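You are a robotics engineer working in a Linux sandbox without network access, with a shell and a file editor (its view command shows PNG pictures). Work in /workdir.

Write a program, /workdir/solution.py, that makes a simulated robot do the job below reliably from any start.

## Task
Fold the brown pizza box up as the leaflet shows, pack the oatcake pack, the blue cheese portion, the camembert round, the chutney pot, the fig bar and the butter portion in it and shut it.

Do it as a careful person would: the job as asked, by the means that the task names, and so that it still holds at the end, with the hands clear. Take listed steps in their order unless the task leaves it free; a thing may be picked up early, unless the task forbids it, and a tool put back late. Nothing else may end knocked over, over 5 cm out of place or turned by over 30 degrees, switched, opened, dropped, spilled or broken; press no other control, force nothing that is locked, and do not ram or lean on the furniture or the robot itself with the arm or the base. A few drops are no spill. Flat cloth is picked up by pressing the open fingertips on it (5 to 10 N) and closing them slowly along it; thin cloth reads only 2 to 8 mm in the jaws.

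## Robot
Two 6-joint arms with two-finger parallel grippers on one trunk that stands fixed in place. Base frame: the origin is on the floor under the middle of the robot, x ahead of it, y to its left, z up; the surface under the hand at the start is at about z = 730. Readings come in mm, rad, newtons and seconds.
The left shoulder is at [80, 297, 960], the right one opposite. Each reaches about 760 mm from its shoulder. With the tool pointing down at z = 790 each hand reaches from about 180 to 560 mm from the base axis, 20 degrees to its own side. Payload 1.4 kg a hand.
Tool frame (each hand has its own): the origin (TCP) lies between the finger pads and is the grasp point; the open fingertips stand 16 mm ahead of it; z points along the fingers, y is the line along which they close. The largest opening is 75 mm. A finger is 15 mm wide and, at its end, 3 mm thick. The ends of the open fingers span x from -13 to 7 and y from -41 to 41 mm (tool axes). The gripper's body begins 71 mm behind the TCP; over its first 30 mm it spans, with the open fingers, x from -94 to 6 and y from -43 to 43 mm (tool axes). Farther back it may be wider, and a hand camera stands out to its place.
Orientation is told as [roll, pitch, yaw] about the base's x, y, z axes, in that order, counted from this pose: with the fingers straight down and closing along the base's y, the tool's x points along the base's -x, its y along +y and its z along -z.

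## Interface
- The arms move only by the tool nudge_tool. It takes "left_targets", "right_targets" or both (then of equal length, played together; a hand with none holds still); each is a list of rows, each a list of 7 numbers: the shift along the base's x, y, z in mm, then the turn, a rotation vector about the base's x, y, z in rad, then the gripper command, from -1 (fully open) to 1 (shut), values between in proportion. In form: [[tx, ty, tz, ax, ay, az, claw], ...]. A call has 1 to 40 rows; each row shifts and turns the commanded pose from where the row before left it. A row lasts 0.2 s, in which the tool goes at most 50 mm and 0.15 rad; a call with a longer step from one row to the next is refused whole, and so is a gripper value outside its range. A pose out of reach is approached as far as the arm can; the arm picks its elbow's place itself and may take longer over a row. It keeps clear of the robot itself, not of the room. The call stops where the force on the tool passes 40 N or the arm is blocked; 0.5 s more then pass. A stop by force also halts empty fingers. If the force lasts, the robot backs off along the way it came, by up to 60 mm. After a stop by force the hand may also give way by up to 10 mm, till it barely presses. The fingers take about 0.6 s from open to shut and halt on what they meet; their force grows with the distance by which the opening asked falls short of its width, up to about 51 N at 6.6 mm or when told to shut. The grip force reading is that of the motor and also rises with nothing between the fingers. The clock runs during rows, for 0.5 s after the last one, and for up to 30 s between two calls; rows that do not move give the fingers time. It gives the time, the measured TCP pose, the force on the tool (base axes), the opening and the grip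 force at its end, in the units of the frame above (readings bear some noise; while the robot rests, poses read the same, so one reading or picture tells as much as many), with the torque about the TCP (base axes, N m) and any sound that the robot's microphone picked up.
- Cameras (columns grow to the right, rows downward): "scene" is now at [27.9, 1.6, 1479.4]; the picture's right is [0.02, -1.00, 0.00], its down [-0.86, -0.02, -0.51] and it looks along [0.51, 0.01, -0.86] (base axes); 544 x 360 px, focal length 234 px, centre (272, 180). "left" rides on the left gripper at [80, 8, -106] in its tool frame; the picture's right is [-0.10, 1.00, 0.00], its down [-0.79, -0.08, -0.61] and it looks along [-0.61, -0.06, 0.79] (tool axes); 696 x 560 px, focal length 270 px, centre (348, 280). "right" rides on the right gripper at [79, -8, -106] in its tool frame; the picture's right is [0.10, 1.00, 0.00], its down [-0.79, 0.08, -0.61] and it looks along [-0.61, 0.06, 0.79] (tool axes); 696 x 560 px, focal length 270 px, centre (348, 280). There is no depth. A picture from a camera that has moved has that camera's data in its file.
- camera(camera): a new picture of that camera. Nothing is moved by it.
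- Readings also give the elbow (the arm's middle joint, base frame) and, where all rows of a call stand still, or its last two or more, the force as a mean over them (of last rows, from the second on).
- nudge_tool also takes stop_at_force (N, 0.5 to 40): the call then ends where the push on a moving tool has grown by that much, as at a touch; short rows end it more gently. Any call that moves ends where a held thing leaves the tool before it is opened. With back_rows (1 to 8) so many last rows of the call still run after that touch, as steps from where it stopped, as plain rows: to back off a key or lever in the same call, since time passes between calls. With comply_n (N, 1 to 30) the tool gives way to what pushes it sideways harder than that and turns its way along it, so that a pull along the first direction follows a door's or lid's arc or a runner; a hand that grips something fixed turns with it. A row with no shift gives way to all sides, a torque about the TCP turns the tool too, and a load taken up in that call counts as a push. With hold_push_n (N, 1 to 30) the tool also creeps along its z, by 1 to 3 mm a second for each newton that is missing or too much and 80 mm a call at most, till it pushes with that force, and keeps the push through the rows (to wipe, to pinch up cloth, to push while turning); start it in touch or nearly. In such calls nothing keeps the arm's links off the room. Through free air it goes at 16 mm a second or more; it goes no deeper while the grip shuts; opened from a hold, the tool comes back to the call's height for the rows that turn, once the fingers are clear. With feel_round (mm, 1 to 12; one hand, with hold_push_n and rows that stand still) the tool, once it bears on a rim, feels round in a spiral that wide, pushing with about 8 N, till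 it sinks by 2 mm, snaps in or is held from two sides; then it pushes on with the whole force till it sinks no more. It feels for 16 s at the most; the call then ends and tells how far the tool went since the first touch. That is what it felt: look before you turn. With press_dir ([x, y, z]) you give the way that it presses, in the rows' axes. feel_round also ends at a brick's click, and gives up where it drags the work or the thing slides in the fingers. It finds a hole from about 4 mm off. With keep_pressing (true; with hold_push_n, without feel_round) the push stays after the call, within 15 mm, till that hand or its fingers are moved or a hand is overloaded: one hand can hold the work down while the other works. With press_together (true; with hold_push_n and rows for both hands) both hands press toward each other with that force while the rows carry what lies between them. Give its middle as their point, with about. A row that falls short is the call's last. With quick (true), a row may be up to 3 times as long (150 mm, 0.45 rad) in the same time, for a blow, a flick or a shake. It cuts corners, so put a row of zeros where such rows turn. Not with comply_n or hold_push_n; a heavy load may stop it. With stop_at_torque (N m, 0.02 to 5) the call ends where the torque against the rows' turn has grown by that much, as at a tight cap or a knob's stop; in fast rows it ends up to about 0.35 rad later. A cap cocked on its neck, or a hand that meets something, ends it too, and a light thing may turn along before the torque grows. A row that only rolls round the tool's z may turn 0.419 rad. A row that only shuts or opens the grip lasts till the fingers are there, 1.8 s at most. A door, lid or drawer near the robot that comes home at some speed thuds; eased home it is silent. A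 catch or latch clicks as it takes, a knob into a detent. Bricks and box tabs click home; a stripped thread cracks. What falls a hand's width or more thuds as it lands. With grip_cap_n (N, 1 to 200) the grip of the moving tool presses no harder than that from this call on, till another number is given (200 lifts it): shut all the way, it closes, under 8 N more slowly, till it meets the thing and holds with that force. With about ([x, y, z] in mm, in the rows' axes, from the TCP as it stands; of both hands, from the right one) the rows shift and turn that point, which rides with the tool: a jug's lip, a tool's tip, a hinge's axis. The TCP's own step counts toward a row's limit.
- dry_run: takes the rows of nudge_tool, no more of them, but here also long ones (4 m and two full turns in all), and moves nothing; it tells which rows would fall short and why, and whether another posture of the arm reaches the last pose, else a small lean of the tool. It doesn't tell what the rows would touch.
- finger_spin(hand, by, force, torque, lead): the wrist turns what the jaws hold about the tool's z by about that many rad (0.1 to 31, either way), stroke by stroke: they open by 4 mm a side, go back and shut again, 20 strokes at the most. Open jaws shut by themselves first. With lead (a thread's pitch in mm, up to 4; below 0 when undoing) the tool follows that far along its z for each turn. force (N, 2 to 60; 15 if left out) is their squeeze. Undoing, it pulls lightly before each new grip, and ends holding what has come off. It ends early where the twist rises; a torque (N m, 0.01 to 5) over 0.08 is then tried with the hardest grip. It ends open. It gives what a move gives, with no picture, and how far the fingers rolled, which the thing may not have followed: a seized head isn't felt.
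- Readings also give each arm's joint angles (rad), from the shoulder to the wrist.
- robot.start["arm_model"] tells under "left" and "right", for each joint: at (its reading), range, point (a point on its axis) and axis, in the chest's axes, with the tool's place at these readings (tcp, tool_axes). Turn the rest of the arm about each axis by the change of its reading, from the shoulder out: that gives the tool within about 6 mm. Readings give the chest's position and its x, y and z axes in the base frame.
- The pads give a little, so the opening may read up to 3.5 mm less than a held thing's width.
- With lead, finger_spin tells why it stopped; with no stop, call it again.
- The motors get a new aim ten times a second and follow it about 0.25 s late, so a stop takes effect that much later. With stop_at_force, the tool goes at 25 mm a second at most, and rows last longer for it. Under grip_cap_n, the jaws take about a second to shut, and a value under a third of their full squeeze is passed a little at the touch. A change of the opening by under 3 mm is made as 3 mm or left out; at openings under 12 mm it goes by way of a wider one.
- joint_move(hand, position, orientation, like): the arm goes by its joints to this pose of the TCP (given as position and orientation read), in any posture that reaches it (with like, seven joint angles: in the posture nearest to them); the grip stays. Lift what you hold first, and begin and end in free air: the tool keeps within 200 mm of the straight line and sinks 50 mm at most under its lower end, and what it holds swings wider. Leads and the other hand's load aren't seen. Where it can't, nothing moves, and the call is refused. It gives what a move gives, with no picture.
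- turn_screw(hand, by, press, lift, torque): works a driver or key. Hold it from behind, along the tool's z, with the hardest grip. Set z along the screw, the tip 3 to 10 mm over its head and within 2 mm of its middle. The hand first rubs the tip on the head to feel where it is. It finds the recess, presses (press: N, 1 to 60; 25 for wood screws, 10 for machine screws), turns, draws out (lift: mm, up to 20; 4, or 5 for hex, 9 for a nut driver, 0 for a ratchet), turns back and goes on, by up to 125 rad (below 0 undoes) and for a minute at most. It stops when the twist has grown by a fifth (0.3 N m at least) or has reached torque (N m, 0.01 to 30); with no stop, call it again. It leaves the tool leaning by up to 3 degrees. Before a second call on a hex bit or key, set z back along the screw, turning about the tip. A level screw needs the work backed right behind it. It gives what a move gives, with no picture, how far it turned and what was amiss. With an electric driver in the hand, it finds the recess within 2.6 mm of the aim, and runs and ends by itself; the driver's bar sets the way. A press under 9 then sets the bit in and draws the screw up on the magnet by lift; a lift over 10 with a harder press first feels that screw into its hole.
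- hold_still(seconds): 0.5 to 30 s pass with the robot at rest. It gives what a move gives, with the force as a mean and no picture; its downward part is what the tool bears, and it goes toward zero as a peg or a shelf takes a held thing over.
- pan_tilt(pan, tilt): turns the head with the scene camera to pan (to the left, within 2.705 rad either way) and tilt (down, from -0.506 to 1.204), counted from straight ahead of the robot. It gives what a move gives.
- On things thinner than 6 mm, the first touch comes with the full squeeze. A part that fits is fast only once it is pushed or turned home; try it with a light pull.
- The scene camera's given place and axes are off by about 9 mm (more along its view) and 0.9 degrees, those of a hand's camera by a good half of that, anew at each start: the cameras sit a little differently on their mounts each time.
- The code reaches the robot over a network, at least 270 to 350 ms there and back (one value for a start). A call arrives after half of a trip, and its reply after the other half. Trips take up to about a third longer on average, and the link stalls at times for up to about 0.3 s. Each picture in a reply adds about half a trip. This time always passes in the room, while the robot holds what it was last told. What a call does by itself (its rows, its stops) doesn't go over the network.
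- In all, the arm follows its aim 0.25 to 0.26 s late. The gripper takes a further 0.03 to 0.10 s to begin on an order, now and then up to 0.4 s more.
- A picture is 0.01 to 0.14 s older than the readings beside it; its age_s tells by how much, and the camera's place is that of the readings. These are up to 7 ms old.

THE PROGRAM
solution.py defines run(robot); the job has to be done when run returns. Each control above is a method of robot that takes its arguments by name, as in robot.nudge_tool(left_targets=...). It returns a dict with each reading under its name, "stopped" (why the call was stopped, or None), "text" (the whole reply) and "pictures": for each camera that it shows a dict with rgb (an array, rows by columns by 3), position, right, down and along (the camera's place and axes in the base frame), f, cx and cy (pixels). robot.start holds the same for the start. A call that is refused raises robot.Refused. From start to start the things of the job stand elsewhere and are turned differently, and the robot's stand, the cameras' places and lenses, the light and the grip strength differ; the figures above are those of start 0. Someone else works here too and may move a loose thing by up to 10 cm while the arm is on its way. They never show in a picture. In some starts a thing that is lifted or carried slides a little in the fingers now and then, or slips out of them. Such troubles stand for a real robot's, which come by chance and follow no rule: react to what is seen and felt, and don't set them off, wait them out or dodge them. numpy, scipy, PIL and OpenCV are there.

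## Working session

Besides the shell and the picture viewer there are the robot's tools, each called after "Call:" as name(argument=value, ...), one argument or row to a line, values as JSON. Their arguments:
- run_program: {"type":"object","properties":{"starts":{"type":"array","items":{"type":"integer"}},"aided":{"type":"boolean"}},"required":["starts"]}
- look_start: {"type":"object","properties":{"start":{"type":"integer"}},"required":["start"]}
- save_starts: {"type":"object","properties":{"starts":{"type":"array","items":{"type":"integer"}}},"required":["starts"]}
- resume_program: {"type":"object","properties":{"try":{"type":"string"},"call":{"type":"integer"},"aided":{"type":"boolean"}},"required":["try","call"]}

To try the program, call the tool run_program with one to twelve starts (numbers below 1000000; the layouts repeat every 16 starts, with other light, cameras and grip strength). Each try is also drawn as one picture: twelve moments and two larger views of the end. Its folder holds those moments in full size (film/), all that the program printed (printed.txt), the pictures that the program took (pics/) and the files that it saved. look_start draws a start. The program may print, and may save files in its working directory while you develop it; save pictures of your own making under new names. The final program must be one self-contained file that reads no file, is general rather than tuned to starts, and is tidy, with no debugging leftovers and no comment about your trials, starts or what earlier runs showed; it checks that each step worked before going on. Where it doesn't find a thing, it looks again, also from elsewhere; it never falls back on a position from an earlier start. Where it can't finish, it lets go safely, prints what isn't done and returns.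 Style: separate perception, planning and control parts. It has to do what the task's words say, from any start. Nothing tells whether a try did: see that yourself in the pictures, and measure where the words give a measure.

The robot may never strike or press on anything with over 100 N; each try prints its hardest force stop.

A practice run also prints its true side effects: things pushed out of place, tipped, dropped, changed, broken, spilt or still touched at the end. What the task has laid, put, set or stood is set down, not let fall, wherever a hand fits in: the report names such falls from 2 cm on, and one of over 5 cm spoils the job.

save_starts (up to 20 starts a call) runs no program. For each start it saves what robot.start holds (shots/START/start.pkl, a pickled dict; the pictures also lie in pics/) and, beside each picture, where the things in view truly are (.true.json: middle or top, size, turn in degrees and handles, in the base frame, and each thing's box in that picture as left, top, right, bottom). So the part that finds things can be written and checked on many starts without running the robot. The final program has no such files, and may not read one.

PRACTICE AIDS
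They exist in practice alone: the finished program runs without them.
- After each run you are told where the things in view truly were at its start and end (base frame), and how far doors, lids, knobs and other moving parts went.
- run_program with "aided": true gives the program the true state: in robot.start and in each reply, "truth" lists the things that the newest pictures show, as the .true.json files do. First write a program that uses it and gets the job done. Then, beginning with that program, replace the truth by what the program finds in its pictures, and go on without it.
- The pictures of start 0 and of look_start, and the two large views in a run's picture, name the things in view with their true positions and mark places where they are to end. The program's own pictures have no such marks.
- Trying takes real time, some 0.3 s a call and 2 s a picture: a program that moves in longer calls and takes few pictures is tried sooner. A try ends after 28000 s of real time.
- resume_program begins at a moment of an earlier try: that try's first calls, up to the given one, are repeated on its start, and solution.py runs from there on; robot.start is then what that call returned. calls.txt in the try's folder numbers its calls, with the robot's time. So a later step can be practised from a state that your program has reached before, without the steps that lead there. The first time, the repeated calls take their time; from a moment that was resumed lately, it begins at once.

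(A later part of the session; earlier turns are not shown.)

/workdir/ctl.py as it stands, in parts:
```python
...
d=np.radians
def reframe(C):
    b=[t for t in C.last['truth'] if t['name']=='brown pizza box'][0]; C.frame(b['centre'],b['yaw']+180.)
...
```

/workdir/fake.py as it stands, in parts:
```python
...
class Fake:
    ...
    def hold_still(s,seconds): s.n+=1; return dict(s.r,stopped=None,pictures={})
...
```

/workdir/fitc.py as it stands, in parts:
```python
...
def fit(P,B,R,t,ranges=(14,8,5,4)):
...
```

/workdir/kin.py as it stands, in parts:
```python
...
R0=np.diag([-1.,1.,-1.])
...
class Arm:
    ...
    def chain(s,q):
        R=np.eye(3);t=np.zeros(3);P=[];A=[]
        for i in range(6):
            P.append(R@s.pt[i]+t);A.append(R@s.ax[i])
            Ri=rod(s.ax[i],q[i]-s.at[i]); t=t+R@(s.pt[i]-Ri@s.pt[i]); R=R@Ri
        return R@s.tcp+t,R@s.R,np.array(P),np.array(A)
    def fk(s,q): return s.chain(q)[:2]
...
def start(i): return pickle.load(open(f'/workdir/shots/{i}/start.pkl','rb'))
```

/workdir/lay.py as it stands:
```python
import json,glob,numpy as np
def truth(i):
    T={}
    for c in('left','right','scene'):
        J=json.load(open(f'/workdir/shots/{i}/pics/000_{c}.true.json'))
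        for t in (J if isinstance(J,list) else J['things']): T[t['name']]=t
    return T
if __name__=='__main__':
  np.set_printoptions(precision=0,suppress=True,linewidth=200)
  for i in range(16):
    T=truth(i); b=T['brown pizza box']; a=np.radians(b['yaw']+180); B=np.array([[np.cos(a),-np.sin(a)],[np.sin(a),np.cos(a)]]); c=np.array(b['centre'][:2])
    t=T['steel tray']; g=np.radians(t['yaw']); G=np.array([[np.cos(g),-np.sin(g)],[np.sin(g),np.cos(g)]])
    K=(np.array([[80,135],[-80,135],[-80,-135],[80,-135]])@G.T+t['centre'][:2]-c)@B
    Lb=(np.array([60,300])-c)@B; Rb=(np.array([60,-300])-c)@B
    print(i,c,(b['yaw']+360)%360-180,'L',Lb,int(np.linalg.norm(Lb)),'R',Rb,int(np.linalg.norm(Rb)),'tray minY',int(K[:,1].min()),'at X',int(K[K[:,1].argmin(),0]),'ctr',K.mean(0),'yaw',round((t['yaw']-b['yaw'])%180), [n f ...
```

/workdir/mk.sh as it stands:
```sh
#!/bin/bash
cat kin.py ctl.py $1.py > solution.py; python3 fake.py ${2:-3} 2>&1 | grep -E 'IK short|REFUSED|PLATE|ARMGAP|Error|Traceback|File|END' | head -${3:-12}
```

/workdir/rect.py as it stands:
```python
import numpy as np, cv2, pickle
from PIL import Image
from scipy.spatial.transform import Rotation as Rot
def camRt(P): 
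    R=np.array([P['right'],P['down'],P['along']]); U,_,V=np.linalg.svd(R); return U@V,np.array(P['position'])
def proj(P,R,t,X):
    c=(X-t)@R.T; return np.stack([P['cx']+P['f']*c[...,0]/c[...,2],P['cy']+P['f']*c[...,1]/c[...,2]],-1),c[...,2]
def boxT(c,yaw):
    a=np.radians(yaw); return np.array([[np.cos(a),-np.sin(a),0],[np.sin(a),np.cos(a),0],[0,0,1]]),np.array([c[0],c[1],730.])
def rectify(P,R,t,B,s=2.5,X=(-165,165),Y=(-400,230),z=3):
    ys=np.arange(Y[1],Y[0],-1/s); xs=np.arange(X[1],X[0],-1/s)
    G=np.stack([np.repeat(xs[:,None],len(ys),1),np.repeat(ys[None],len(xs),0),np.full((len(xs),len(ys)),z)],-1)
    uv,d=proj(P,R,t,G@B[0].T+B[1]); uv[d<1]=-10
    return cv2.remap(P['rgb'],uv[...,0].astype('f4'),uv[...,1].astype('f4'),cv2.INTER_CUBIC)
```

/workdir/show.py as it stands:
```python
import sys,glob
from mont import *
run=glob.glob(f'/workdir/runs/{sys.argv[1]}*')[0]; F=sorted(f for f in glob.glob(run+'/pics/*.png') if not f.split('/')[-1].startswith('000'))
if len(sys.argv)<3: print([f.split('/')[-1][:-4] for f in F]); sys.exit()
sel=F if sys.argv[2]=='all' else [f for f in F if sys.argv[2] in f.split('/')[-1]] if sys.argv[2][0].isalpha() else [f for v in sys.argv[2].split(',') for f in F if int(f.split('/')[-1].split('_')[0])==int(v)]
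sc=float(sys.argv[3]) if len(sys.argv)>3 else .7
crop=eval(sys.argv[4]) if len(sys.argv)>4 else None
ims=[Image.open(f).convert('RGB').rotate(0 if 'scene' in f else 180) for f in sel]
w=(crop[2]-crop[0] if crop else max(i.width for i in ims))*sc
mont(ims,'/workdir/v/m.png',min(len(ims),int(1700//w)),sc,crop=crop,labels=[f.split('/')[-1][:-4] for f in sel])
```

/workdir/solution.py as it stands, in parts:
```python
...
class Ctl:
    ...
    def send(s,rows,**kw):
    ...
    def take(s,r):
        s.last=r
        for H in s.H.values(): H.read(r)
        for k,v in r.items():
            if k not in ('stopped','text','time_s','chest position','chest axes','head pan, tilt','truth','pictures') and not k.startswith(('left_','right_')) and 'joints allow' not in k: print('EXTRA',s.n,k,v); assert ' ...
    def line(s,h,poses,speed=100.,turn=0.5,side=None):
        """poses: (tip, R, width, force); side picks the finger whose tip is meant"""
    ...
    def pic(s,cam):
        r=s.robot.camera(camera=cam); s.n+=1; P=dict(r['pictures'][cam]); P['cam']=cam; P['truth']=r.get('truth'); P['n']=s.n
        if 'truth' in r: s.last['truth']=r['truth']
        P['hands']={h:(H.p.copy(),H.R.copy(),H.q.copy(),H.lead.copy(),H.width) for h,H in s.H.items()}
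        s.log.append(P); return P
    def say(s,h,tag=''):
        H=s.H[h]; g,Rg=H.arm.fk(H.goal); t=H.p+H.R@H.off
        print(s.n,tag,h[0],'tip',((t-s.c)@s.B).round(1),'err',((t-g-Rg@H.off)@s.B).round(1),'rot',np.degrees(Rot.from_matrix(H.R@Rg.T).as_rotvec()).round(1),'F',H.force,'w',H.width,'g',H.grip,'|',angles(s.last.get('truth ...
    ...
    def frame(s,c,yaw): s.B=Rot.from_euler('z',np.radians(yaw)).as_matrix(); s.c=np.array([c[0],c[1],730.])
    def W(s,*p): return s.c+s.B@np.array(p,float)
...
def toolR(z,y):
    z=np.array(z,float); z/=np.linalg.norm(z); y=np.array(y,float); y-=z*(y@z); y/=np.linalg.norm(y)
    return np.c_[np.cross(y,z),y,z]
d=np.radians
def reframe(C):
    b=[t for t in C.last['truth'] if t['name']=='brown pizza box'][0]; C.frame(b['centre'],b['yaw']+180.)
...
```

View /workdir/v/m.png

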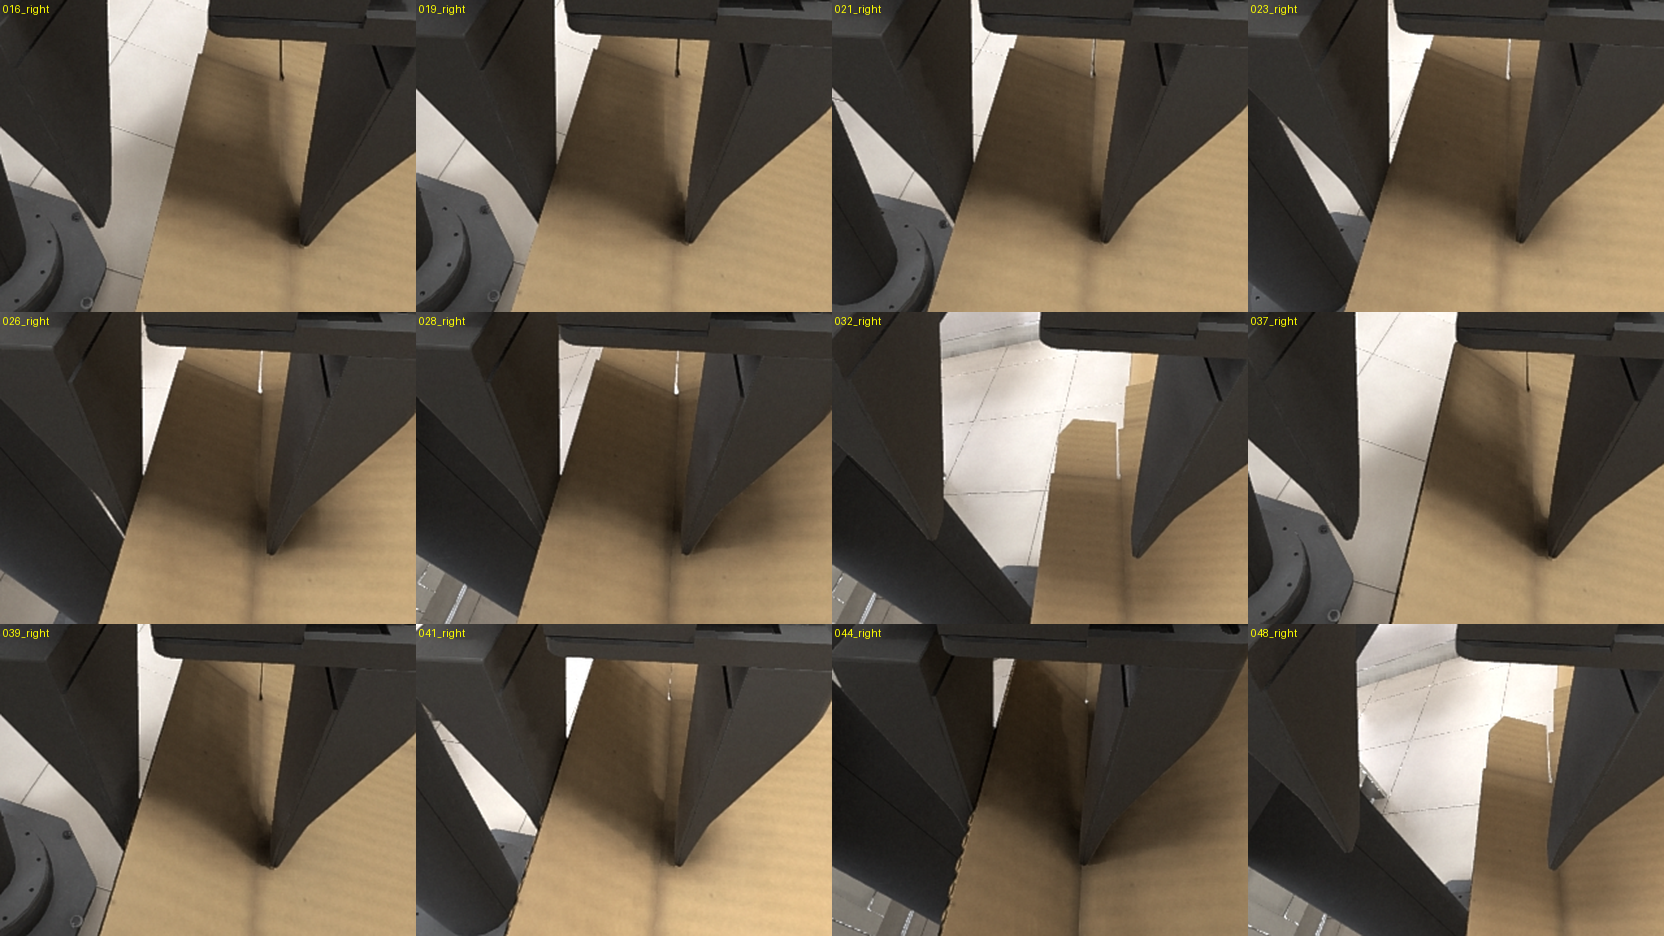

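```bash
cd /workdir; tail -3 runs/019*/calls.txt
cat > e15.py <<'E'
def run(robot):
    C=Ctl(robot,('019',37)); C.frame([448,-150],4); W=C.W; H=C.Rt
    for N,seq in [(18,[(-22,60),(-26,52)]),(20,[(-24,60),(-28,48),(-28,40)]),(20,[(-24,60),(-28,48),(-28,40),(-20,34),(-12,33)]),(20,[(-24,60),(-28,48),(-28,40),(-20,34),(-6,36)])]:
        B=C.B
        def RR(t): return toolR(B@[np.sin(d(t)),0,-np.cos(d(t))],-B@[1,0,0])
        def go(x,z,t,w=None,f=(0,0,0),sp=60,turn=.6,say=True,**kw):
            C.send({'right':C.line('right',[(W(x,0,z),RR(t),w,B@f)],sp,side=-1,turn=turn)},**kw)
            if say: C.say('right',f'x{x:.0f} z{z:.0f} t{t} w{w}')
        x=-48 if N==18 else -40
        go(x-15,70,0,75,sp=150,grip_cap_n=200,say=False); go(x-15,10,0,say=False); go(x,8,-8,say=False); go(x,3,-8,f=(0,0,-N)); C.pic('right')
        for t,w in seq: go(x,3,t,w,f=(0,0,-N))
        C.pic('right')
        go(x,3,t,w,f=(0,0,-3),say=False); go(x-5,12,-20,75,say=False); go(x-20,80,-15,75); C.pic('right'); reframe(C)
    C.take(robot.hold_still(seconds=20)); C.say('right')
E
./mk.sh e15 4
```

```text
35 55.2 s nudge_tool
36 57.2 s nudge_tool
37 57.5 s camera
IK short right [ 468.024 -146.396  733.   ] 102.2
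IK short right [ 468.024 -146.396  733.   ] 85.1
IK short right [ 468.024 -146.396  733.   ] 99.2
IK short right [ 468.024 -146.396  733.   ] 102.2
IK short right [ 468.024 -146.396  733.   ] 85.1
IK short right [ 468.024 -146.396  733.   ] 102.2
IK short right [ 468.024 -146.396  733.   ] 85.1
END 56 76.60000000000001
```

```bash
cd /workdir; sed -i "s/^def reframe(C):/def reframe(C):\n    if type(C.robot).__name__=='Fake' and hasattr(C,'c'): return/" ctl.py; ./mk.sh e15 4; sed -i "s/W(x,0,z)/W(x,-50,z)/" e15.py; ./mk.sh e15 4
```

```text
END 56 74.0
END 56 74.0
```

Call:
resume_program(
  try="019_start4",
  call=37,
  aided=true,
)

```text
start 4: the program ran to its end; ended at 159 s after 56 calls; force stops 0; side effects: none; picture: runs/020_start4/film.png
truly, at the start (base frame, mm): brown pizza box middle [508.0, -145.0, 731.0], turned -178.0 degrees; oatcake pack middle [455.0, 142.0, 743.0], turned 18.0 degrees; brown pizza box inside top [508.0, -147.0, 733.0], turned -178.0 degrees; blue cheese portion middle [528.0, 166.0, 742.0], turned 18.0 degrees; camembert round middle [429.0, 223.0, 743.0], turned 18.0 degrees; chutney pot middle [501.0, 247.0, 743.0], turned 18.0 degrees; fig bar middle [402.0, 304.0, 742.0], turned 18.0 degrees; butter portion middle [475.0, 328.0, 742.0], turned 18.0 degrees; brown pizza box right front ear middle [384.0, -25.0, 731.0], turned to -0.0 degrees (shut 90.0, open 0.0); brown pizza box right side middle [389.0, -150.0, 731.0], turned to 0.0 degrees (shut 90.0, open 0.0); brown pizza box front wall middle [503.0, -22.0, 731.0], turned to -0.0 degrees (shut 90.0, open 0.0); brown pizza box wall top middle [502.0, 6.0, 731.0], turned to -0.0 degrees (shut 90.0, open 0.0); brown pizza box inner wall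 middle [501.0, 33.0, 731.0], turned to 0.0 degrees (shut 90.0, open 0.0); steel tray middle [465.0, 235.0, 736.0], turned 18.0 degrees; brown pizza box right back ear middle [394.0, -273.0, 731.0], turned to 0.0 degrees (shut 90.0, open 0.0); brown pizza box back wall middle [512.0, -269.0, 731.0], turned to -0.0 degrees (shut 90.0, open 0.0)
truly, at the end (base frame, mm): brown pizza box middle [495.0, -149.0, 731.0], turned -179.0 degrees; oatcake pack middle [455.0, 142.0, 743.0], turned 18.0 degrees; brown pizza box inside top [495.0, -150.0, 733.0], turned -179.0 degrees; blue cheese portion middle [528.0, 166.0, 742.0], turned 18.0 degrees; camembert round middle [429.0, 223.0, 743.0], turned 18.0 degrees; chutney pot middle [501.0, 247.0, 743.0], turned 18.0 degrees; fig bar middle [402.0, 304.0, 742.0], turned 18.0 degrees; butter portion middle [475.0, 328.0, 742.0], turned 18.0 degrees; brown pizza box right side middle [379.0, -150.0, 742.0], turned to 25.1 degrees (shut 90.0, open 0.0); brown pizza box right back ear middle [380.0, -273.0, 742.0], turned to 0.1 degrees (shut 90.0, open 0.0); brown pizza box back wall middle [497.0, -272.0, 732.0], turned to 0.0 degrees (shut 90.0, open 0.0); brown pizza box right front ear middle [378.0, -25.0, 742.0], turned to -0.0 degrees (shut 90.0, open 0.0); brown pizza box front wall middle [494.0, -25.0, 732.0], turned to 0.1 degrees (shut 90.0, open 0.0); brown pizza box right lid wing middle [389.0, -395.0, 732.0], turned to 0.1 degrees (shut 90.0, open 0.0); brown pizza box lid middle [498.0, -391.0, 732.0], turned to -0.0 degrees (shut 90.0, open 0.0); brown pizza box left side middle [614.0, -147.0, 732.0], turned to 0.2 degrees (shut 90.0, open 0.0)
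truly, parts that move: brown pizza box right front ear turns from 90 (shut) to 0 (open) degrees: -0 at the start, -0 to -0 on the way, -0 at the end; brown pizza box right side turns from 90 (shut) to 0 (open) degrees: 0 at the start, 0 to 68.3 on the way, 25.1 at the end; brown pizza box front wall turns from 90 (shut) to 0 (open) degrees: -0 at the start, -0 to 0.2 on the way, 0.1 at the end; brown pizza box wall top turns from 90 (shut) to 0 (open) degrees: -0 at the start, -0 to -0 on the way, -0 at the end; brown pizza box inner wall turns from 90 (shut) to 0 (open) degrees: 0 at the start, 0 to 0 on the way, 0 at the end; brown pizza box right back ear turns from 90 (shut) to 0 (open) degrees: 0 at the start, 0 to 0.1 on the way, 0.1 at the end; brown pizza box back wall turns from 90 (shut) to 0 (open) degrees: -0 at the start, -0 to 0.2 on the way, 0 at the end; brown pizza box left back ear turns from 90 (shut) to 0 (open) degrees: 0.1 at the start, 0.1 to 0.3 on the way, 0.3 at the end
 err [-6.4  1.1 -5.5] rot [0.7 1.4 0.4] F [-2.7 -1.2 22. ] w 74.7 g 0.1 | R_side=17 box=[492.0, -149.0, 731.0] -179.0 t0
68 x-40 z3 t-24 w60 r tip [-45.1 -47.5   1.9] err [-5.1  2.5 -1.1] rot [-0.3  0.9  0.1] F [-4.8  0.3 21.9] w 59.1 g 0.1 | R_side=25 box=[491.0, -149.0, 731.0] -179.0 t0
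69 x-40 z3 t-28 w48 r tip [-45.6 -46.7   3. ] err [-5.6  3.3  0. ] rot [-0.   1.1  0.1] F [-6.8  0.2 20.6] w 46.8 g 0.0 | R_side=25 box=[490.0, -149.0, 731.0] -179.0 t0
70 x-40 z3 t-28 w40 r tip [-45.8 -46.8   3.3] err [-5.8  3.2  0.3] rot [0.2 1.1 0.3] F [-6.8 -0.2 22.1] w 38.7 g 0.1 | R_side=25 box=[490.0, -148.0, 731.0] -179.0 t0
71 x-40 z3 t-20 w34 r tip [-46.9 -45.9   1.9] err [-6.9  4.1 -1.1] rot [1.  1.5 0.1] F [ 5.6  2.6 18.1] w 33.0 g 0.0 | R_side=25 box=[489.0, -148.0, 731.0] -179.0 t0
72 x-40 z3 t-12 w33 r tip [-48.5 -45.8   0.4] err [-8.5  4.2 -2.6] rot [1.1 1.9 0.2] F [ 2.   1.7 18.6] w 33.3 g 0.0 | R_side=25 box=[489.0, -148.0, 731.0] -179.0 t0
76 x-60 z80 t-15 w75 r tip [-61.5 -51.4  78.5] err [-1.5 -1.4 -1.5] rot [ 0.1  0.4 -0.4] F [ 6.9  1.  -1.7] w 75.0 g 0.1 | R_side=25 box=[493.0, -149.0, 732.0] -179.0 t0
81 x-40 z3 t-8 wNone r tip [-46.1 -48.6  -2.4] err [-6.1  1.4 -5.4] rot [0.7 1.2 0.1] F [-0.8 -0.4 21.1] w 75.0 g 0.1 | R_side=17 box=[496.0, -149.0, 731.0] -179.0 t0
83 x-40 z3 t-24 w60 r tip [-44.7 -47.3   1.8] err [-4.7  2.7 -1.2] rot [ 0.1  0.4 -0. ] F [-4.8  0.6 20.2] w 59.7 g 0.1 | R_side=25 box=[495.0, -149.0, 731.0] -179.0 t0
84 x-40 z3 t-28 w48 r tip [-44.9 -46.6   3. ] err [-4.8  3.4 -0. ] rot [-0.   0.9  0.2] F [-7.3  0.1 21.5] w 46.5 g 0.1 | R_side=25 box=[494.0, -148.0, 731.0] -179.0 t0
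IK short right [ 453.879 -199.69   733.   ] 1.6
85 x-40 z3 t-28 w40 r tip [-44.7 -46.5   3. ] err [-6.   3.1  0.6] rot [0.2 1.7 0.3] F [-7.9  0.2 21.7] w 38.7 g 0.1 | R_side=25 box=[494.0, -148.0, 731.0] -179.0 t0
86 x-40 z3 t-20 w34 r tip [-46.2 -45.7   2. ] err [-6.2  4.3 -1. ] rot [1.  1.7 0.3] F [ 3.4  1.9 18. ] w 32.7 g 0.1 | R_side=25 box=[493.0, -148.0, 731.0] -179.0 t0
87 x-40 z3 t-6 w36 r tip [-47.9 -45.4  -1. ] err [-7.9  4.6 -4. ] rot [1.1 1.7 0.5] F [ 2.   1.5 17.8] w 35.7 g 0.0 | R_side=25 box=[493.0, -148.0, 731.0] -179.0 t0
91 x-60 z80 t-15 w75 r tip [-62.1 -50.8  77.5] err [-2.1 -0.8 -2.5] rot [-0.2  0.5 -0.4] F [ 6.   1.4 -1.1] w 75.0 g 0.1 | R_side=25 box=[495.0, -149.0, 731.0] -179.0 t0
92  r tip [-66.1 -50.5  78. ] err [-4.1 -0.6 -2. ] rot [-0.4  0.7 -0.3] F [ 5.4  1.  -1. ] w 75.0 g 0.1 | R_side=25 box=[495.0, -149.0, 731.0] -179.0 t0
```

```bash
cd /workdir; cat > e16.py <<'E'
def run(robot):
    C=Ctl(robot,('013',7)); C.frame([364,-149],3); W=C.W; H=C.Rt; B=C.B; D=[]
    def RR(t): return toolR(B@[np.sin(d(t)),0,-np.cos(d(t))],-B@[1,0,0])
    def go(x,z,t,w=None,f=(0,0,0),sp=60,turn=.6,side=0,y=-10,**kw):
        C.send({'right':C.line('right',[(W(x,y,z),RR(t),w,B@f)],sp,side=side,turn=turn)},**kw)
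    def rec(tag):
        P=C.pic('right') if tag else None
        D.append(dict(q=H.q.copy(),cq=H.cq.copy(),F=H.force,M=H.mom,f=H.f,w=H.width,P=len(C.log)-1 if tag else None,T=C.last['truth'])); pickle.dump(D,open('D.pkl','wb'))
    for t in(-20,0,20,40):
        go(20,100,t,4,sp=150); rec(1); go(20,20,t,4); rec(1); go(20,3,t,f=(0,0,-3)); rec(1)
        for k,f in enumerate([(0,0,-10),(0,0,-20),(6,0,-16),(-6,0,-16),(0,6,-16),(0,-6,-16),(0,0,-10),(0,0,-3)]):
            go(20,3,t,f=f); rec(k in(1,2,3,4,5))
        go(20,30,t)
    reframe(C); B=C.B
    go(113,60,-8,75,sp=150); go(113,10,-8); go(113,3,-8,f=(0,0,-20))
    for t in range(-8,5):
        go(113,2,t,f=(0,0,-20)); print(t,'M',H.mom@B,'F',H.force@B,'tilt',np.degrees(np.arcsin(H.R[2,1])).round(1),'z',H.p[2]); rec(t%4==0)
    go(113,30,0)
E
./mk.sh e16 3
```

```text
REFUSED 81 right [ 9.51 -3.27 -6.55 -0.03  0.15  0.    0.35]
END 101 108.0
```

Call:
resume_program(
  try="013_start3",
  call=8,
  aided=true,
)

```text
start 3: the program crashed; ended at 119 s after 81 calls; force stops 0; side effects: none; picture: runs/021_start3/film.png
truly, at the start (base frame, mm): brown pizza box middle [419.0, -136.0, 731.0], turned -179.0 degrees; oatcake pack middle [337.0, 185.0, 743.0], turned -85.0 degrees; brown pizza box inside top [419.0, -138.0, 733.0], turned -179.0 degrees; blue cheese portion middle [343.0, 109.0, 742.0], turned -85.0 degrees; camembert round middle [422.0, 192.0, 743.0], turned -85.0 degrees; chutney pot middle [428.0, 117.0, 743.0], turned -85.0 degrees; fig bar middle [506.0, 200.0, 742.0], turned -85.0 degrees; butter portion middle [513.0, 124.0, 742.0], turned -85.0 degrees; brown pizza box right front ear middle [297.0, -14.0, 731.0], turned to -0.0 degrees (shut 90.0, open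 0.0); brown pizza box right side middle [300.0, -139.0, 731.0], turned to 0.0 degrees (shut 90.0, open 0.0); brown pizza box front wall middle [415.0, -12.0, 731.0], turned to -0.0 degrees (shut 90.0, open 0.0); brown pizza box wall top middle [415.0, 15.0, 731.0], turned to -0.0 degrees (shut 90.0, open 0.0); brown pizza box inner wall middle [414.0, 43.0, 731.0], turned to 0.0 degrees (shut 90.0, open 0.0); brown pizza box right back ear middle [303.0, -262.0, 731.0], turned to 0.0 degrees (shut 90.0, open 0.0); steel tray middle [425.0, 154.0, 736.0], turned -85.0 degrees; brown pizza box left front ear middle [534.0, -8.0, 731.0], turned to -0.0 degrees (shut 90.0, open 0.0)
truly, at the end (base frame, mm): brown pizza box middle [389.0, -138.0, 731.0], turned -177.0 degrees; oatcake pack middle [337.0, 185.0, 743.0], turned -85.0 degrees; brown pizza box inside top [389.0, -139.0, 733.0], turned -177.0 degrees; blue cheese portion middle [343.0, 109.0, 742.0], turned -85.0 degrees; camembert round middle [422.0, 192.0, 743.0], turned -85.0 degrees; chutney pot middle [428.0, 117.0, 743.0], turned -85.0 degrees; fig bar middle [506.0, 200.0, 742.0], turned -85.0 degrees; butter portion middle [513.0, 124.0, 742.0], turned -85.0 degrees; brown pizza box right side middle [270.0, -143.0, 732.0], turned to 0.2 degrees (shut 90.0, open 0.0); brown pizza box back wall middle [394.0, -261.0, 732.0], turned to 0.0 degrees (shut 90.0, open 0.0); brown pizza box left side middle [507.0, -132.0, 732.0], turned to 0.2 degrees (shut 90.0, open 0.0); brown pizza box front wall middle [383.0, -14.0, 732.0], turned to 0.1 degrees (shut 90.0, open 0.0); brown pizza box right back ear middle [276.0, -266.0, 732.0], turned to 0.2 degrees (shut 90.0, open 0.0); brown pizza box wall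 top middle [382.0, 14.0, 732.0], turned to 0.0 degrees (shut 90.0, open 0.0); brown pizza box right front ear middle [265.0, -18.0, 732.0], turned to 0.0 degrees (shut 90.0, open 0.0); brown pizza box left back ear middle [513.0, -255.0, 732.0], turned to 0.2 degrees (shut 90.0, open 0.0)
truly, parts that move: brown pizza box right front ear turns from 90 (shut) to 0 (open) degrees: -0 at the start, -0 to -0 on the way, 0 at the end; brown pizza box right side turns from 90 (shut) to 0 (open) degrees: 0 at the start, 0 to 0.2 on the way, 0.2 at the end; brown pizza box front wall turns from 90 (shut) to 0 (open) degrees: -0 at the start, -0 to 0.1 on the way, 0.1 at the end; brown pizza box wall top turns from 90 (shut) to 0 (open) degrees: -0 at the start, -0 to -0 on the way, 0 at the end; brown pizza box inner wall turns from 90 (shut) to 0 (open) degrees: 0 at the start, 0 to 0 on the way, 0 at the end; brown pizza box right back ear turns from 90 (shut) to 0 (open) degrees: 0 at the start, 0 to 0.2 on the way, 0.2 at the end; brown pizza box left front ear turns from 90 (shut) to 0 (open) degrees: -0 at the start, -0 to -0 on the way, 0 at the end; brown pizza box back wall turns from 90 (shut) to 0 (open) degrees: -0 at the start, -0 to 0.1 on the way, 0 at the end
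Traceback (most recent call last):
  File "solution.py", line 154, in run
    go(113,60,-8,75,sp=150); go(113,10,-8); go(113,3,-8,f=(0,0,-20))
    ~~^^^^^^^^^^^^^^^^^^^^^
  File "solution.py", line 144, in go
    C.send({'right':C.line('right',[(W(x,y,z),RR(t),w,B@f)],sp,side=side,turn=turn)},**kw)
    ~~~~~~^^^^^^^^^^^^^^^^^^^^^^^^^^^^^^^^^^^^^^^^^^^^^^^^^^^^^^^^^^^^^^^^^^^^^^^^^^^^^^^^
  File "solution.py", line 80, in send
    r=s.robot.nudge_tool(**{h+'_targets':v[k:k+40] for h,v in rows.items()},**kw); s.n+=1
Refused: row 2 steps farther than a row can; nothing moved
```

```bash
cd /workdir; cat > an21.py <<'E'
from kin import *
from fitc import *
np.set_printoptions(precision=1,suppress=True,linewidth=190)
D=pickle.load(open('runs/021_start3/D.pkl','rb')); L=pickle.load(open('runs/021_start3/log.pkl','rb')); A=Arm(start(3),'right')
prev=None
for r in D:
    b=[t for t in r['T'] if t['name']=='brown pizza box'][0]; p,R=A.fk(r['q']); tip=p+16*R[:,2]; s=f"f{r['f']} F{r['F']} M{(r['M']*100).round()} tip{tip} pitch {np.degrees(np.arcsin(R[0,2])):.1f} box{b['centre'][:2]}{b['yaw']}"
    if r['P'] is not None:
        P=L[r['P']]; R0,t0=camRt(P); Bx=boxT(b['centre'],b['yaw']+180.); best=None
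        for dy in(0,-3,-6,3):
            dR=Rot.from_rotvec([0,np.radians(dy),0]).as_matrix(); o=fit(P,Bx,R0@dR.T,tip+dR@(t0-tip))
            if best is None or o[2]/(o[3]+.3)>best[2]/(best[3]+.3): best=o
        Rc,t,n,e=best; dR=Rc.T@R0; s+=f' n{n} e{e:.1f} drot{np.degrees(Rot.from_matrix(dR).as_rotvec())} truetip{t+dR@(tip-t0)}'
    print(s)
E
python3 an21.py
```

```text
f[0. 0. 0.] F[-7.  -4.7  0. ] M[ 6. -5. -7.] tip[ 383.6 -156.9  830.7] pitch -19.3 box[364.0, -149.0]-177.0 n65 e0.0 drot[-1.2 -2.5  0.2] truetip[ 386.9 -154.   829.5]
f[0. 0. 0.] F[-0.7 -0.6  2.4] M[-5.  8. -4.] tip[ 383.3 -157.7  750.3] pitch -20.1 box[364.0, -149.0]-177.0 n57 e0.0 drot[-1.1 -2.4  0.4] truetip[ 386.7 -155.2  748.5]
f[ 0.  0. -3.] F[2.1 0.9 6.8] M[ 0.  2. -6.] tip[ 384.3 -156.5  735.4] pitch -19.5 box[364.0, -149.0]-177.0 n54 e0.0 drot[-1.5 -2.3  0.4] truetip[ 387.5 -154.9  734.2]
f[  0.   0. -10.] F[-3.7 -1.9 15.4] M[ 14. -14.  -1.] tip[ 384.9 -155.9  734.3] pitch -19.4 box[364.0, -149.0]-177.0
f[  0.   0. -20.] F[-0.1  0.4 25. ] M[ 9. -7. -2.] tip[ 385.2 -155.4  733.3] pitch -19.5 box[364.0, -149.0]-177.0 n54 e0.0 drot[-1.6 -2.3  0.4] truetip[ 387.9 -154.8  734.1]
f[  6.    0.3 -16. ] F[-7.7  0.6 13.6] M[ 1. 17.  1.] tip[ 388.9 -157.   734.3] pitch -18.8 box[364.0, -149.0]-177.0 n54 e0.1 drot[-1.6 -1.7  0.6] truetip[ 388.  -154.9  734.6]
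f[ -6.   -0.3 -16. ] F[ 3.1 -2.1 19.3] M[  8. -26.  12.] tip[ 381.1 -156.9  734.7] pitch -20.2 box[365.0, -149.0]-177.0 n54 e0.1 drot[-1.1 -3.1  0.4] truetip[ 388.7 -154.9  734.5]
f[ -0.3   6.  -16. ] F[-0.7 -7.1 12.7] M[-18.   0.   0.] tip[ 385.2 -152.8  734.5] pitch -19.4 box[365.0, -148.0]-177.0 n54 e0.1 drot[-2.  -2.3  0.3] truetip[ 388.7 -154.1  734.7]
f[  0.3  -6.  -16. ] F[-1.6  5.4 20.6] M[ 16. -10.  -7.] tip[ 386.5 -159.8  734. ] pitch -19.3 box[365.0, -148.0]-177.0 n54 e0.1 drot[-0.9 -2.2  0.5] truetip[ 388.6 -154.2  734.4]
f[  0.   0. -10.] F[-3.5 -2.3  8.3] M[  0. -13.   4.] tip[ 385.5 -155.3  735.1] pitch -19.4 box[365.0, -148.0]-177.0
f[ 0.  0. -3.] F[-2.9 -0.9  3. ] M[ 9. -8.  9.] tip[ 384.8 -157.   736.5] pitch -19.7 box[365.0, -148.0]-177.0
f[0. 0. 0.] F[ 3.5  1.  -0.1] M[1. 7. 4.] tip[ 381.5 -157.7  830.6] pitch -0.6 box[365.0, -148.0]-177.0 n67 e0.0 drot[-1.3 -2.1 -0.3] truetip[ 383.  -154.3  832.5]
f[0. 0. 0.] F[ 1.7 -0.6  2.8] M[ 9. 12.  5.] tip[ 380.4 -158.9  747.8] pitch -0.3 box[365.0, -148.0]-177.0 n53 e0.0 drot[-1.1 -2.1 -0.2] truetip[ 383.3 -155.5  749.7]
f[ 0.  0. -3.] F[ 0.4 -1.   7.4] M[4. 9. 4.] tip[ 377.6 -158.   731.1] pitch -1.0 box[365.0, -148.0]-177.0 n50 e0.0 drot[-1.4 -2.2 -0.2] truetip[ 381.1 -155.4  733.5]
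f[  0.   0. -10.] F[-1.4 -1.9 13. ] M[0. 6. 5.] tip[ 376.9 -157.9  730.4] pitch -1.1 box[365.0, -148.0]-177.0
f[  0.   0. -20.] F[-1.8 -1.1 22.5] M[9. 1. 6.] tip[ 376.2 -158.3  729.9] pitch -1.2 box[365.0, -148.0]-177.0 n50 e0.0 drot[-1.5 -2.5 -0.2] truetip[ 381.  -155.5  733.4]
f[  6.    0.3 -16. ] F[-5.6 -0.6  7.3] M[15.  3.  4.] tip[ 382.2 -158.6  730.9] pitch -0.2 box[373.0, -146.0]-177.0 n46 e0.0 drot[-1.5 -1.8  0.3] truetip[ 383.5 -155.1  733.6]
f[ -6.   -0.3 -16. ] F[ 6.1  0.  15.5] M[ -6. -31.   6.] tip[ 395.8 -150.6  728.3] pitch 2.9 box[382.0, -142.0]-177.0 n41 e0.0 drot[-0.8 -3.6  0.2] truetip[ 406.  -144.7  733.8]
f[ -0.3   6.  -16. ] F[ 0.6 -5.1  9.1] M[-28. -13.  -2.] tip[ 399.2 -142.3  730.3] pitch 3.1 box[379.0, -139.0]-177.0 n41 e0.0 drot[-1.8 -2.5 -0. ] truetip[ 402.8 -141.5  733.5]
f[  0.3  -6.  -16. ] F[ 1.6  5.9 15.7] M[15. -9.  0.] tip[ 396.8 -151.9  728.8] pitch 2.7 box[379.0, -140.0]-177.0 n41 e0.0 drot[-0.4 -2.9  0.5] truetip[ 402.7 -142.4  733.4]
f[  0.   0. -10.] F[ 0.  -1.   4.4] M[-1. -6. -3.] tip[ 399.2 -146.2  730.8] pitch 3.0 box[379.0, -140.0]-177.0
f[ 0.  0. -3.] F[ 0.8 -0.5 -1.6] M[ 3. -6.  3.] tip[ 385.8 -154.7  732.4] pitch 0.1 box[378.0, -141.0]-177.0
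f[0. 0. 0.] F[2.8 1.5 0.5] M[ 0. 12.  6.] tip[ 380.3 -157.1  830.6] pitch 19.1 box[378.0, -141.0]-177.0 n67 e0.0 drot[-0.9 -2.  -0.3] truetip[ 380.7 -153.9  835.3]
f[0. 0. 0.] F[ 0.5 -0.7  2.9] M[ 4. 10.  5.] tip[ 379.7 -160.4  747.4] pitch 19.2 box[378.0, -141.0]-177.0 n61 e0.0 drot[-0.9 -2.1 -0.3] truetip[ 380.8 -156.9  752.1]
f[ 0.  0. -3.] F[-2.1  0.6  8.6] M[-4.  5.  7.] tip[ 374.3 -161.1  729.6] pitch 18.0 box[378.0, -141.0]-177.0 n58 e0.1 drot[-1.  -2.2 -0.1] truetip[ 376.  -157.3  735.2]
f[  0.   0. -10.] F[-0.9 -1.1 14.9] M[3. 5. 6.] tip[ 372.7 -160.8  728.8] pitch 17.7 box[378.0, -141.0]-177.0
f[  0.   0. -20.] F[-2.7 -1.3 24.5] M[ 17. -11.  11.] tip[ 370.6 -162.3  727.3] pitch 17.2 box[378.0, -141.0]-177.0 n58 e0.1 drot[-0.6 -3.1 -0.3] truetip[ 375.9 -157.4  734.7]
f[  6.    0.3 -16. ] F[-5.3 -2.3  3.2] M[ 3.  3. -4.] tip[ 377.3 -160.4  729.5] pitch 18.4 box[384.0, -139.0]-177.0 n57 e0.1 drot[-1.2 -2.2  0.1] truetip[ 377.9 -156.4  734.8]
f[ -6.   -0.3 -16. ] F[ 5.5 -2.4 16.5] M[ 10. -18.  14.] tip[ 375.7 -161.   726.3] pitch 18.2 box[385.0, -139.0]-177.0 n41 e0.1 drot[0.  3.6 0.1] truetip[ 380.3 -153.9  718.5]
f[ -0.3   6.  -16. ] F[-1.5 -7.1 10.5] M[-20. -20. -14.] tip[ 380.8 -154.1  728.6] pitch 19.0 box[385.0, -139.0]-177.0 n55 e0.1 drot[-1.4 -2.7 -0.4] truetip[ 384.  -153.7  734.8]
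f[  0.3  -6.  -16. ] F[-1.4  5.4 16.1] M[ 22. -15.   6.] tip[ 378.9 -163.9  727.4] pitch 18.9 box[385.0, -138.0]-177.0 n54 e0.1 drot[ 0.1 -3.   0.3] truetip[ 384.  -152.9  735.2]
f[  0.   0. -10.] F[ 0.1 -2.4  3.8] M[-3. -7. -3.] tip[ 381.7 -155.7  729.6] pitch 19.2 box[385.0, -138.0]-177.0
f[ 0.  0. -3.] F[ 0.1  0.1 -1.7] M[10.  4.  0.] tip[ 383.4 -156.   730.5] pitch 19.7 box[385.0, -138.0]-177.0
f[0. 0. 0.] F[ 2.5  1.7 -1. ] M[ 5. 14. -2.] tip[ 379.9 -157.1  826.9] pitch 38.6 box[385.0, -138.0]-177.0 n62 e0.0 drot[-0.5 -1.8 -0.6] truetip[ 378.2 -153.4  833.3]
f[0. 0. 0.] F[ 0.  -1.   3.4] M[2. 9. 2.] tip[ 378.4 -161.8  744.8] pitch 38.6 box[385.0, -138.0]-177.0 n56 e0.1 drot[-0.4 -1.9 -0.5] truetip[ 377.8 -158.2  751.4]
f[ 0.  0. -3.] F[-2.8 -0.1  9.1] M[-5.  5.  3.] tip[ 377.1 -162.2  728.7] pitch 38.8 box[388.0, -138.0]-177.0 n52 e0.0 drot[-0.6 -2.4 -0.3] truetip[ 377.2 -159.   735.8]
f[  0.   0. -10.] F[-1.5 -1.3 15.7] M[6. 1. 7.] tip[ 376.  -162.3  727.7] pitch 38.6 box[388.0, -138.0]-177.0
f[  0.   0. -20.] F[-1.6 -2.3 23.5] M[ 14. -14.  14.] tip[ 372.2 -165.8  724.7] pitch 37.8 box[388.0, -138.0]-177.0 n45 e0.2 drot[ 0.3 -4.4 -1. ] truetip[ 375.8 -160.   713.4]
f[  6.    0.3 -16. ] F[-7.  -0.7 11.5] M[ 6.  1. -4.] tip[ 377.7 -162.5  727.9] pitch 38.3 box[388.0, -138.0]-177.0 n52 e0.1 drot[-0.7 -2.8 -0.2] truetip[ 377.4 -159.   735.1]
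f[ -6.   -0.3 -16. ] F[ 4.2 -1.1 21.1] M[ 12. -11.  17.] tip[ 371.6 -166.4  724.3] pitch 37.6 box[388.0, -138.0]-177.0 n46 e0.1 drot[ 0.9 -6.8 -0.8] truetip[ 376.9 -159.1  709.4]
f[ -0.3   6.  -16. ] F[-1.2 -6.5 11.9] M[ -8. -16. -18.] tip[ 375.4 -159.5  727.2] pitch 38.2 box[388.0, -138.0]-177.0 n52 e0.1 drot[-0.8 -3.  -0.8] truetip[ 377.1 -158.9  735.4]
f[  0.3  -6.  -16. ] F[-4.1  5.3 18.9] M[ 31. -21.   4.] tip[ 374.1 -169.   725.8] pitch 38.4 box[389.0, -138.0]-177.0 n50 e0.0 drot[ 0.8 -7.9 -0.1] truetip[ 378.  -158.8  726.7]
f[  0.   0. -10.] F[-2.4 -0.8  6.4] M[  2. -15. -13.] tip[ 377.2 -162.3  728.2] pitch 38.7 box[389.0, -138.0]-177.0
f[ 0.  0. -3.] F[-1.9  0.  -0.7] M[ 3. -1. -6.] tip[ 378.8 -162.2  729.6] pitch 39.1 box[389.0, -138.0]-177.0
numpy/_core/fromnumeric.py:3860: RuntimeWarning: Mean of empty slice.
  return _methods._mean(a, axis=axis, dtype=dtype,
numpy/_core/_methods.py:144: RuntimeWarning: invalid value encountered in scalar divide
  ret = ret.dtype.type(ret / rcount)
```

```bash
cd /workdir; cat > cal.py <<'E'
from kin import *
from fitc import *
import warnings; warnings.simplefilter('ignore')
np.set_printoptions(precision=2,suppress=True,linewidth=190)
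def camfit(P,Bx,tip):
    R0,t0=camRt(P); best=None
    for dx in(0,-3,3):
      for dy in(0,-3,3):
        dR=Rot.from_rotvec(np.radians([dx,dy,0])).as_matrix()
        try: o=fit(P,Bx,R0@dR.T,tip+dR@(t0-tip))
        except Exception: continue
        if o[2]>10 and(best is None or o[2]/(o[3]+.1)>best[2]/(best[3]+.1)): best=o
    return best
if __name__=='__main__':
    out=[]; st=start(3); A={h:Arm(st,h) for h in('left','right')}
    L=pickle.load(open('runs/005_start3/log.pkl','rb'))
    for P in L:
        h=P['cam']
        if h=='scene': continue
        H=P['hands'][h]; o=camfit(P,boxT([419,-136],1.5),H[0])
        if o: out.append(dict(h=h,q=H[2],lead=H[3],f=np.zeros(3),R0=camRt(P)[0],t0=camRt(P)[1],R=o[0],t=o[1],n=o[2],e=o[3],g=0))
    D=pickle.load(open('runs/021_start3/D.pkl','rb')); L=pickle.load(open('runs/021_start3/log.pkl','rb')); g=0; last=None
    for r in D:
        if r['P'] is None: continue
        b=[t for t in r['T'] if t['name']=='brown pizza box'][0]; P=L[r['P']]; H=P['hands']['right']; o=camfit(P,boxT(b['centre'],b['yaw']+180.),H[0])
        if b['centre']!=last: g+=1
        last=b['centre']; out.append(dict(h='right',q=H[2],lead=H[3],f=r['f'],R0=camRt(P)[0],t0=camRt(P)[1],R=o[0],t=o[1],n=o[2],e=o[3],g=g))
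    pickle.dump(out,open('cal3.pkl','wb'))
    print([(o['h'][0],int(o['n']),round(float(o['e']),2)) for o in out])
E
time python3 cal.py
cat > cal2.py <<'E'
from cal import *
out=pickle.load(open('cal3.pkl','rb')); st=start(3)
def grav(A,q):
    p,R,P,X=A.chain(q); M=[((P[1]+P[2])/2,1.4,2),((P[2]+P[3])/2,1.0,3),((P[3]+P[4])/2,.45,4),(P[5],.4,5),(p+R@[-30,0,-80],.75,6)]
    return np.array([sum(np.cross(c-P[j],[0,0,-9.81*m])@X[j] for c,m,k in M if k>j)/1000 for j in range(6)])
for h in('right','left'):
  A=Arm(st,h); O=[o for o in out if o['h']==h and o['n']>=35]; G=sorted({o['g'] for o in O})
  for o in O: o['tg']=grav(A,o['q']); p,R,P,X=A.chain(o['q']); o['te']=-np.cross(X,p+16*R[:,2]-P)@o['f']/1000; o['mR']=R.T@o['R0'].T; o['mt']=R.T@(o['t0']-p)
  for use in([0,0,0,0],[1,0,0,0],[1,1,0,0],[1,1,1,0],[1,1,1,1]):
    def res(x):
        r=[]
        for o in O:
            q=o['q']+x[:6]+use[0]*x[12:18]*o['te']+use[1]*x[12:18]*o['tg']+use[2]*x[18:24]*np.tanh((o['tg']+o['te'])/.15)+use[3]*x[24:30]*np.sign(o['lead'])
            p,R=A.fk(q); Rc=R@Rot.from_rotvec(x[6:9]).as_matrix()@o['mR']; t=p+R@(o['mt']+x[9:12]*100)
            b=x[30+3*G.index(o['g']):][:3]; Rb=Rot.from_rotvec([0,0,b[2]]).as_matrix(); c=np.array([400,-140,0])
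            Rm=Rb@o['R'].T; tm=c+Rb@(o['t']-c)+[b[0]*100,b[1]*100,0]; dR=Rm@Rc.T
            r.append(np.r_[tm+dR@(p-t)-p,np.degrees(Rot.from_matrix(dR).as_rotvec())*2])
        return np.r_[np.ravel(r),x[:12]*10,x[12:30]*20,x[30:]*100]
    s=least_squares(res,np.zeros(30+3*len(G)),loss='cauchy',f_scale=1); x=s.x; r=s.fun[:6*len(O)].reshape(-1,6)
    print(h,use,len(O),'res',1.48*np.median(abs(r),0)/[1,1,1,2,2,2],'\n off',np.degrees(x[:6]),'mount',np.degrees(x[6:9]),x[9:12]*100,'\n flex',np.degrees(x[12:18]),'back',np.degrees(x[18:24]),'dir',np.degrees(x[24:30]))
E
python3 cal2.py
```

```text
[('r', 79, 0.1), ('r', 115, 0.42), ('r', 110, 0.03), ('r', 80, 0.02), ('r', 65, 0.02), ('r', 54, 0.06), ('r', 60, 0.02), ('r', 92, 0.24), ('r', 53, 0.05), ('r', 30, 0.0), ('r', 39, 0.02), ('r', 33, 0.02), ('r', 57, 0.06), ('r', 26, 0.04), ('r', 88, 0.02), ('r', 111, 0.04), ('r', 107, 0.02), ('l', 39, 0.03), ('l', 79, 0.07), ('l', 44, 0.04), ('l', 110, 0.04), ('l', 77, 0.09), ('l', 64, 0.2), ('l', 95, 0.03), ('r', 65, 0.03), ('r', 57, 0.03), ('r', 54, 0.06), ('r', 54, 0.03), ('r', 54, 0.06), ('r', 54, 0.07), ('r', 54, 0.04), ('r', 54, 0.06), ('r', 67, 0.03), ('r', 53, 0.02), ('r', 50, 0.03), ('r', 50, 0.03), ('r', 46, 0.02), ('r', 41, 0.03), ('r', 41, 0.03), ('r', 41, 0.03), ('r', 67, 0.02), ('r', 61, 0.01), ('r', 58, 0.07), ('r', 58, 0.05), ('r', 58, 0.09), ('r', 55, 0.11), ('r', 55, 0.17), ('r', 55, 0.09), ('r', 62, 0.02), ('r', 57, 0.05), ('r', 52, 0.04), ('r', 46, 0.16), ('r', 52, 0.03), ('r', 46, 0.13), ('r', 52, 0.02), ('r', 52, 0.03)]
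right [0, 0, 0, 0] 46 res [1.71 0.79 1.   0.41 0.49 0.18] 
 off [ 0.88 -0.58  0.78 -2.23  1.92 -0.06] mount [-0.4   0.52  0.33] [-1.51  0.61 -1.5 ] 
 flex [-0. -0.  0.  0. -0.  0.] back [-0.  0.  0.  0. -0. -0.] dir [-0. -0. -0. -0.  0. -0.]
right [1, 0, 0, 0] 46 res [0.46 0.55 0.74 0.24 0.27 0.12] 
 off [ 1.05 -0.27  0.79 -2.45  1.89  0.78] mount [-0.38  0.47 -0.57] [-0.95  0.08 -3.14] 
 flex [ 0.19 -0.02  0.16  0.33  0.31 -0.2 ] back [ 0. -0. -0.  0. -0.  0.] dir [-0.  0.  0. -0.  0.  0.]
right [1, 1, 0, 0] 46 res [0.44 0.62 0.86 0.21 0.2  0.14] 
 off [ 1.29 -0.25  0.22 -2.35  1.88  0.6 ] mount [-0.32  0.51 -0.41] [ 0.71  0.01 -2.8 ] 
 flex [ 0.19 -0.    0.11  0.41  0.32 -0.54] back [ 0. -0.  0.  0. -0.  0.] dir [-0.  0. -0.  0.  0.  0.]
right [1, 1, 1, 0] 46 res [0.5  0.47 0.76 0.19 0.22 0.14] 
 off [ 1.36 -0.34  0.31 -2.28  1.86  0.87] mount [-0.31  0.57 -0.69] [ 0.93 -0.8  -2.31] 
 flex [ 0.21  0.01  0.06  0.31  0.19 -1.12] back [-0.02 -0.08  0.14  0.08  0.13  0.2 ] dir [ 0. -0. -0. -0. -0.  0.]
right [1, 1, 1, 1] 46 res [0.53 0.42 0.62 0.17 0.22 0.16] 
 off [ 1.38 -0.37  0.33 -2.28  1.83  1.  ] mount [-0.3   0.61 -0.85] [ 1.04 -1.12 -2.29] 
 flex [ 0.22  0.01  0.04  0.29  0.19 -1.3 ] back [-0.1  -0.09  0.11  0.04  0.07  0.25] dir [-0.03 -0.02 -0.02 -0.1  -0.1  -0.06]
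left [0, 0, 0, 0] 7 res [0.51 5.63 0.29 0.26 0.29 0.17] 
 off [-0.03  2.06 -2.46  2.29  2.92 -1.08] mount [0.36 0.17 0.25] [-0.64 -0.49 -6.91] 
 flex [ 0.  0.  0. -0. -0. -0.] back [-0.  0. -0. -0. -0. -0.] dir [ 0. -0.  0.  0. -0. -0.]
left [1, 0, 0, 0] 7 res [0.51 5.63 0.29 0.26 0.29 0.17] 
 off [-0.03  2.06 -2.46  2.29  2.92 -1.08] mount [0.36 0.17 0.25] [-0.64 -0.49 -6.91] 
 flex [ 0.  0.  0. -0. -0. -0.] back [-0.  0. -0. -0. -0. -0.] dir [ 0. -0.  0.  0. -0. -0.]
left [1, 1, 0, 0] 7 res [0.46 1.21 0.36 0.39 0.16 0.19] 
 off [ 0.34  2.02 -3.61  2.23  2.49 -2.04] mount [-0.03 -0.03 -0.55] [-3.25  1.31 -5.83] 
 flex [ 0.    0.01  0.19  0.59  0.16 -0.01] back [-0.  0. -0.  0.  0.  0.] dir [ 0. -0. -0.  0. -0. -0.]
left [1, 1, 1, 0] 7 res [0.45 2.96 0.33 0.33 0.18 0.23] 
 off [ 0.33  1.4  -3.13  2.44  2.46 -2.04] mount [ 0.04 -0.15 -0.5 ] [-3.78  1.52 -4.97] 
 flex [-0.    0.02  0.25  0.71  0.03 -0.01] back [-0.    0.34 -0.63 -0.27  0.35 -0.06] dir [ 0. -0. -0. -0. -0.  0.]
left [1, 1, 1, 1] 7 res [0.39 0.42 0.21 0.24 0.14 0.28] 
 off [ 0.48  2.12 -5.29  2.19  2.64 -1.18] mount [-0.09  0.52 -0.49] [ 0.29  0.62 -4.78] 
 flex [ 0.   -0.05  0.58  0.9   0.1   0.01] back [-0.    0.48 -0.76 -0.29  0.15  0.06] dir [-0.29 -0.14 -0.24 -0.07  0.02 -0.04]
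real	0m31.116s
user	0m30.358s
sys	0m0.940s
```

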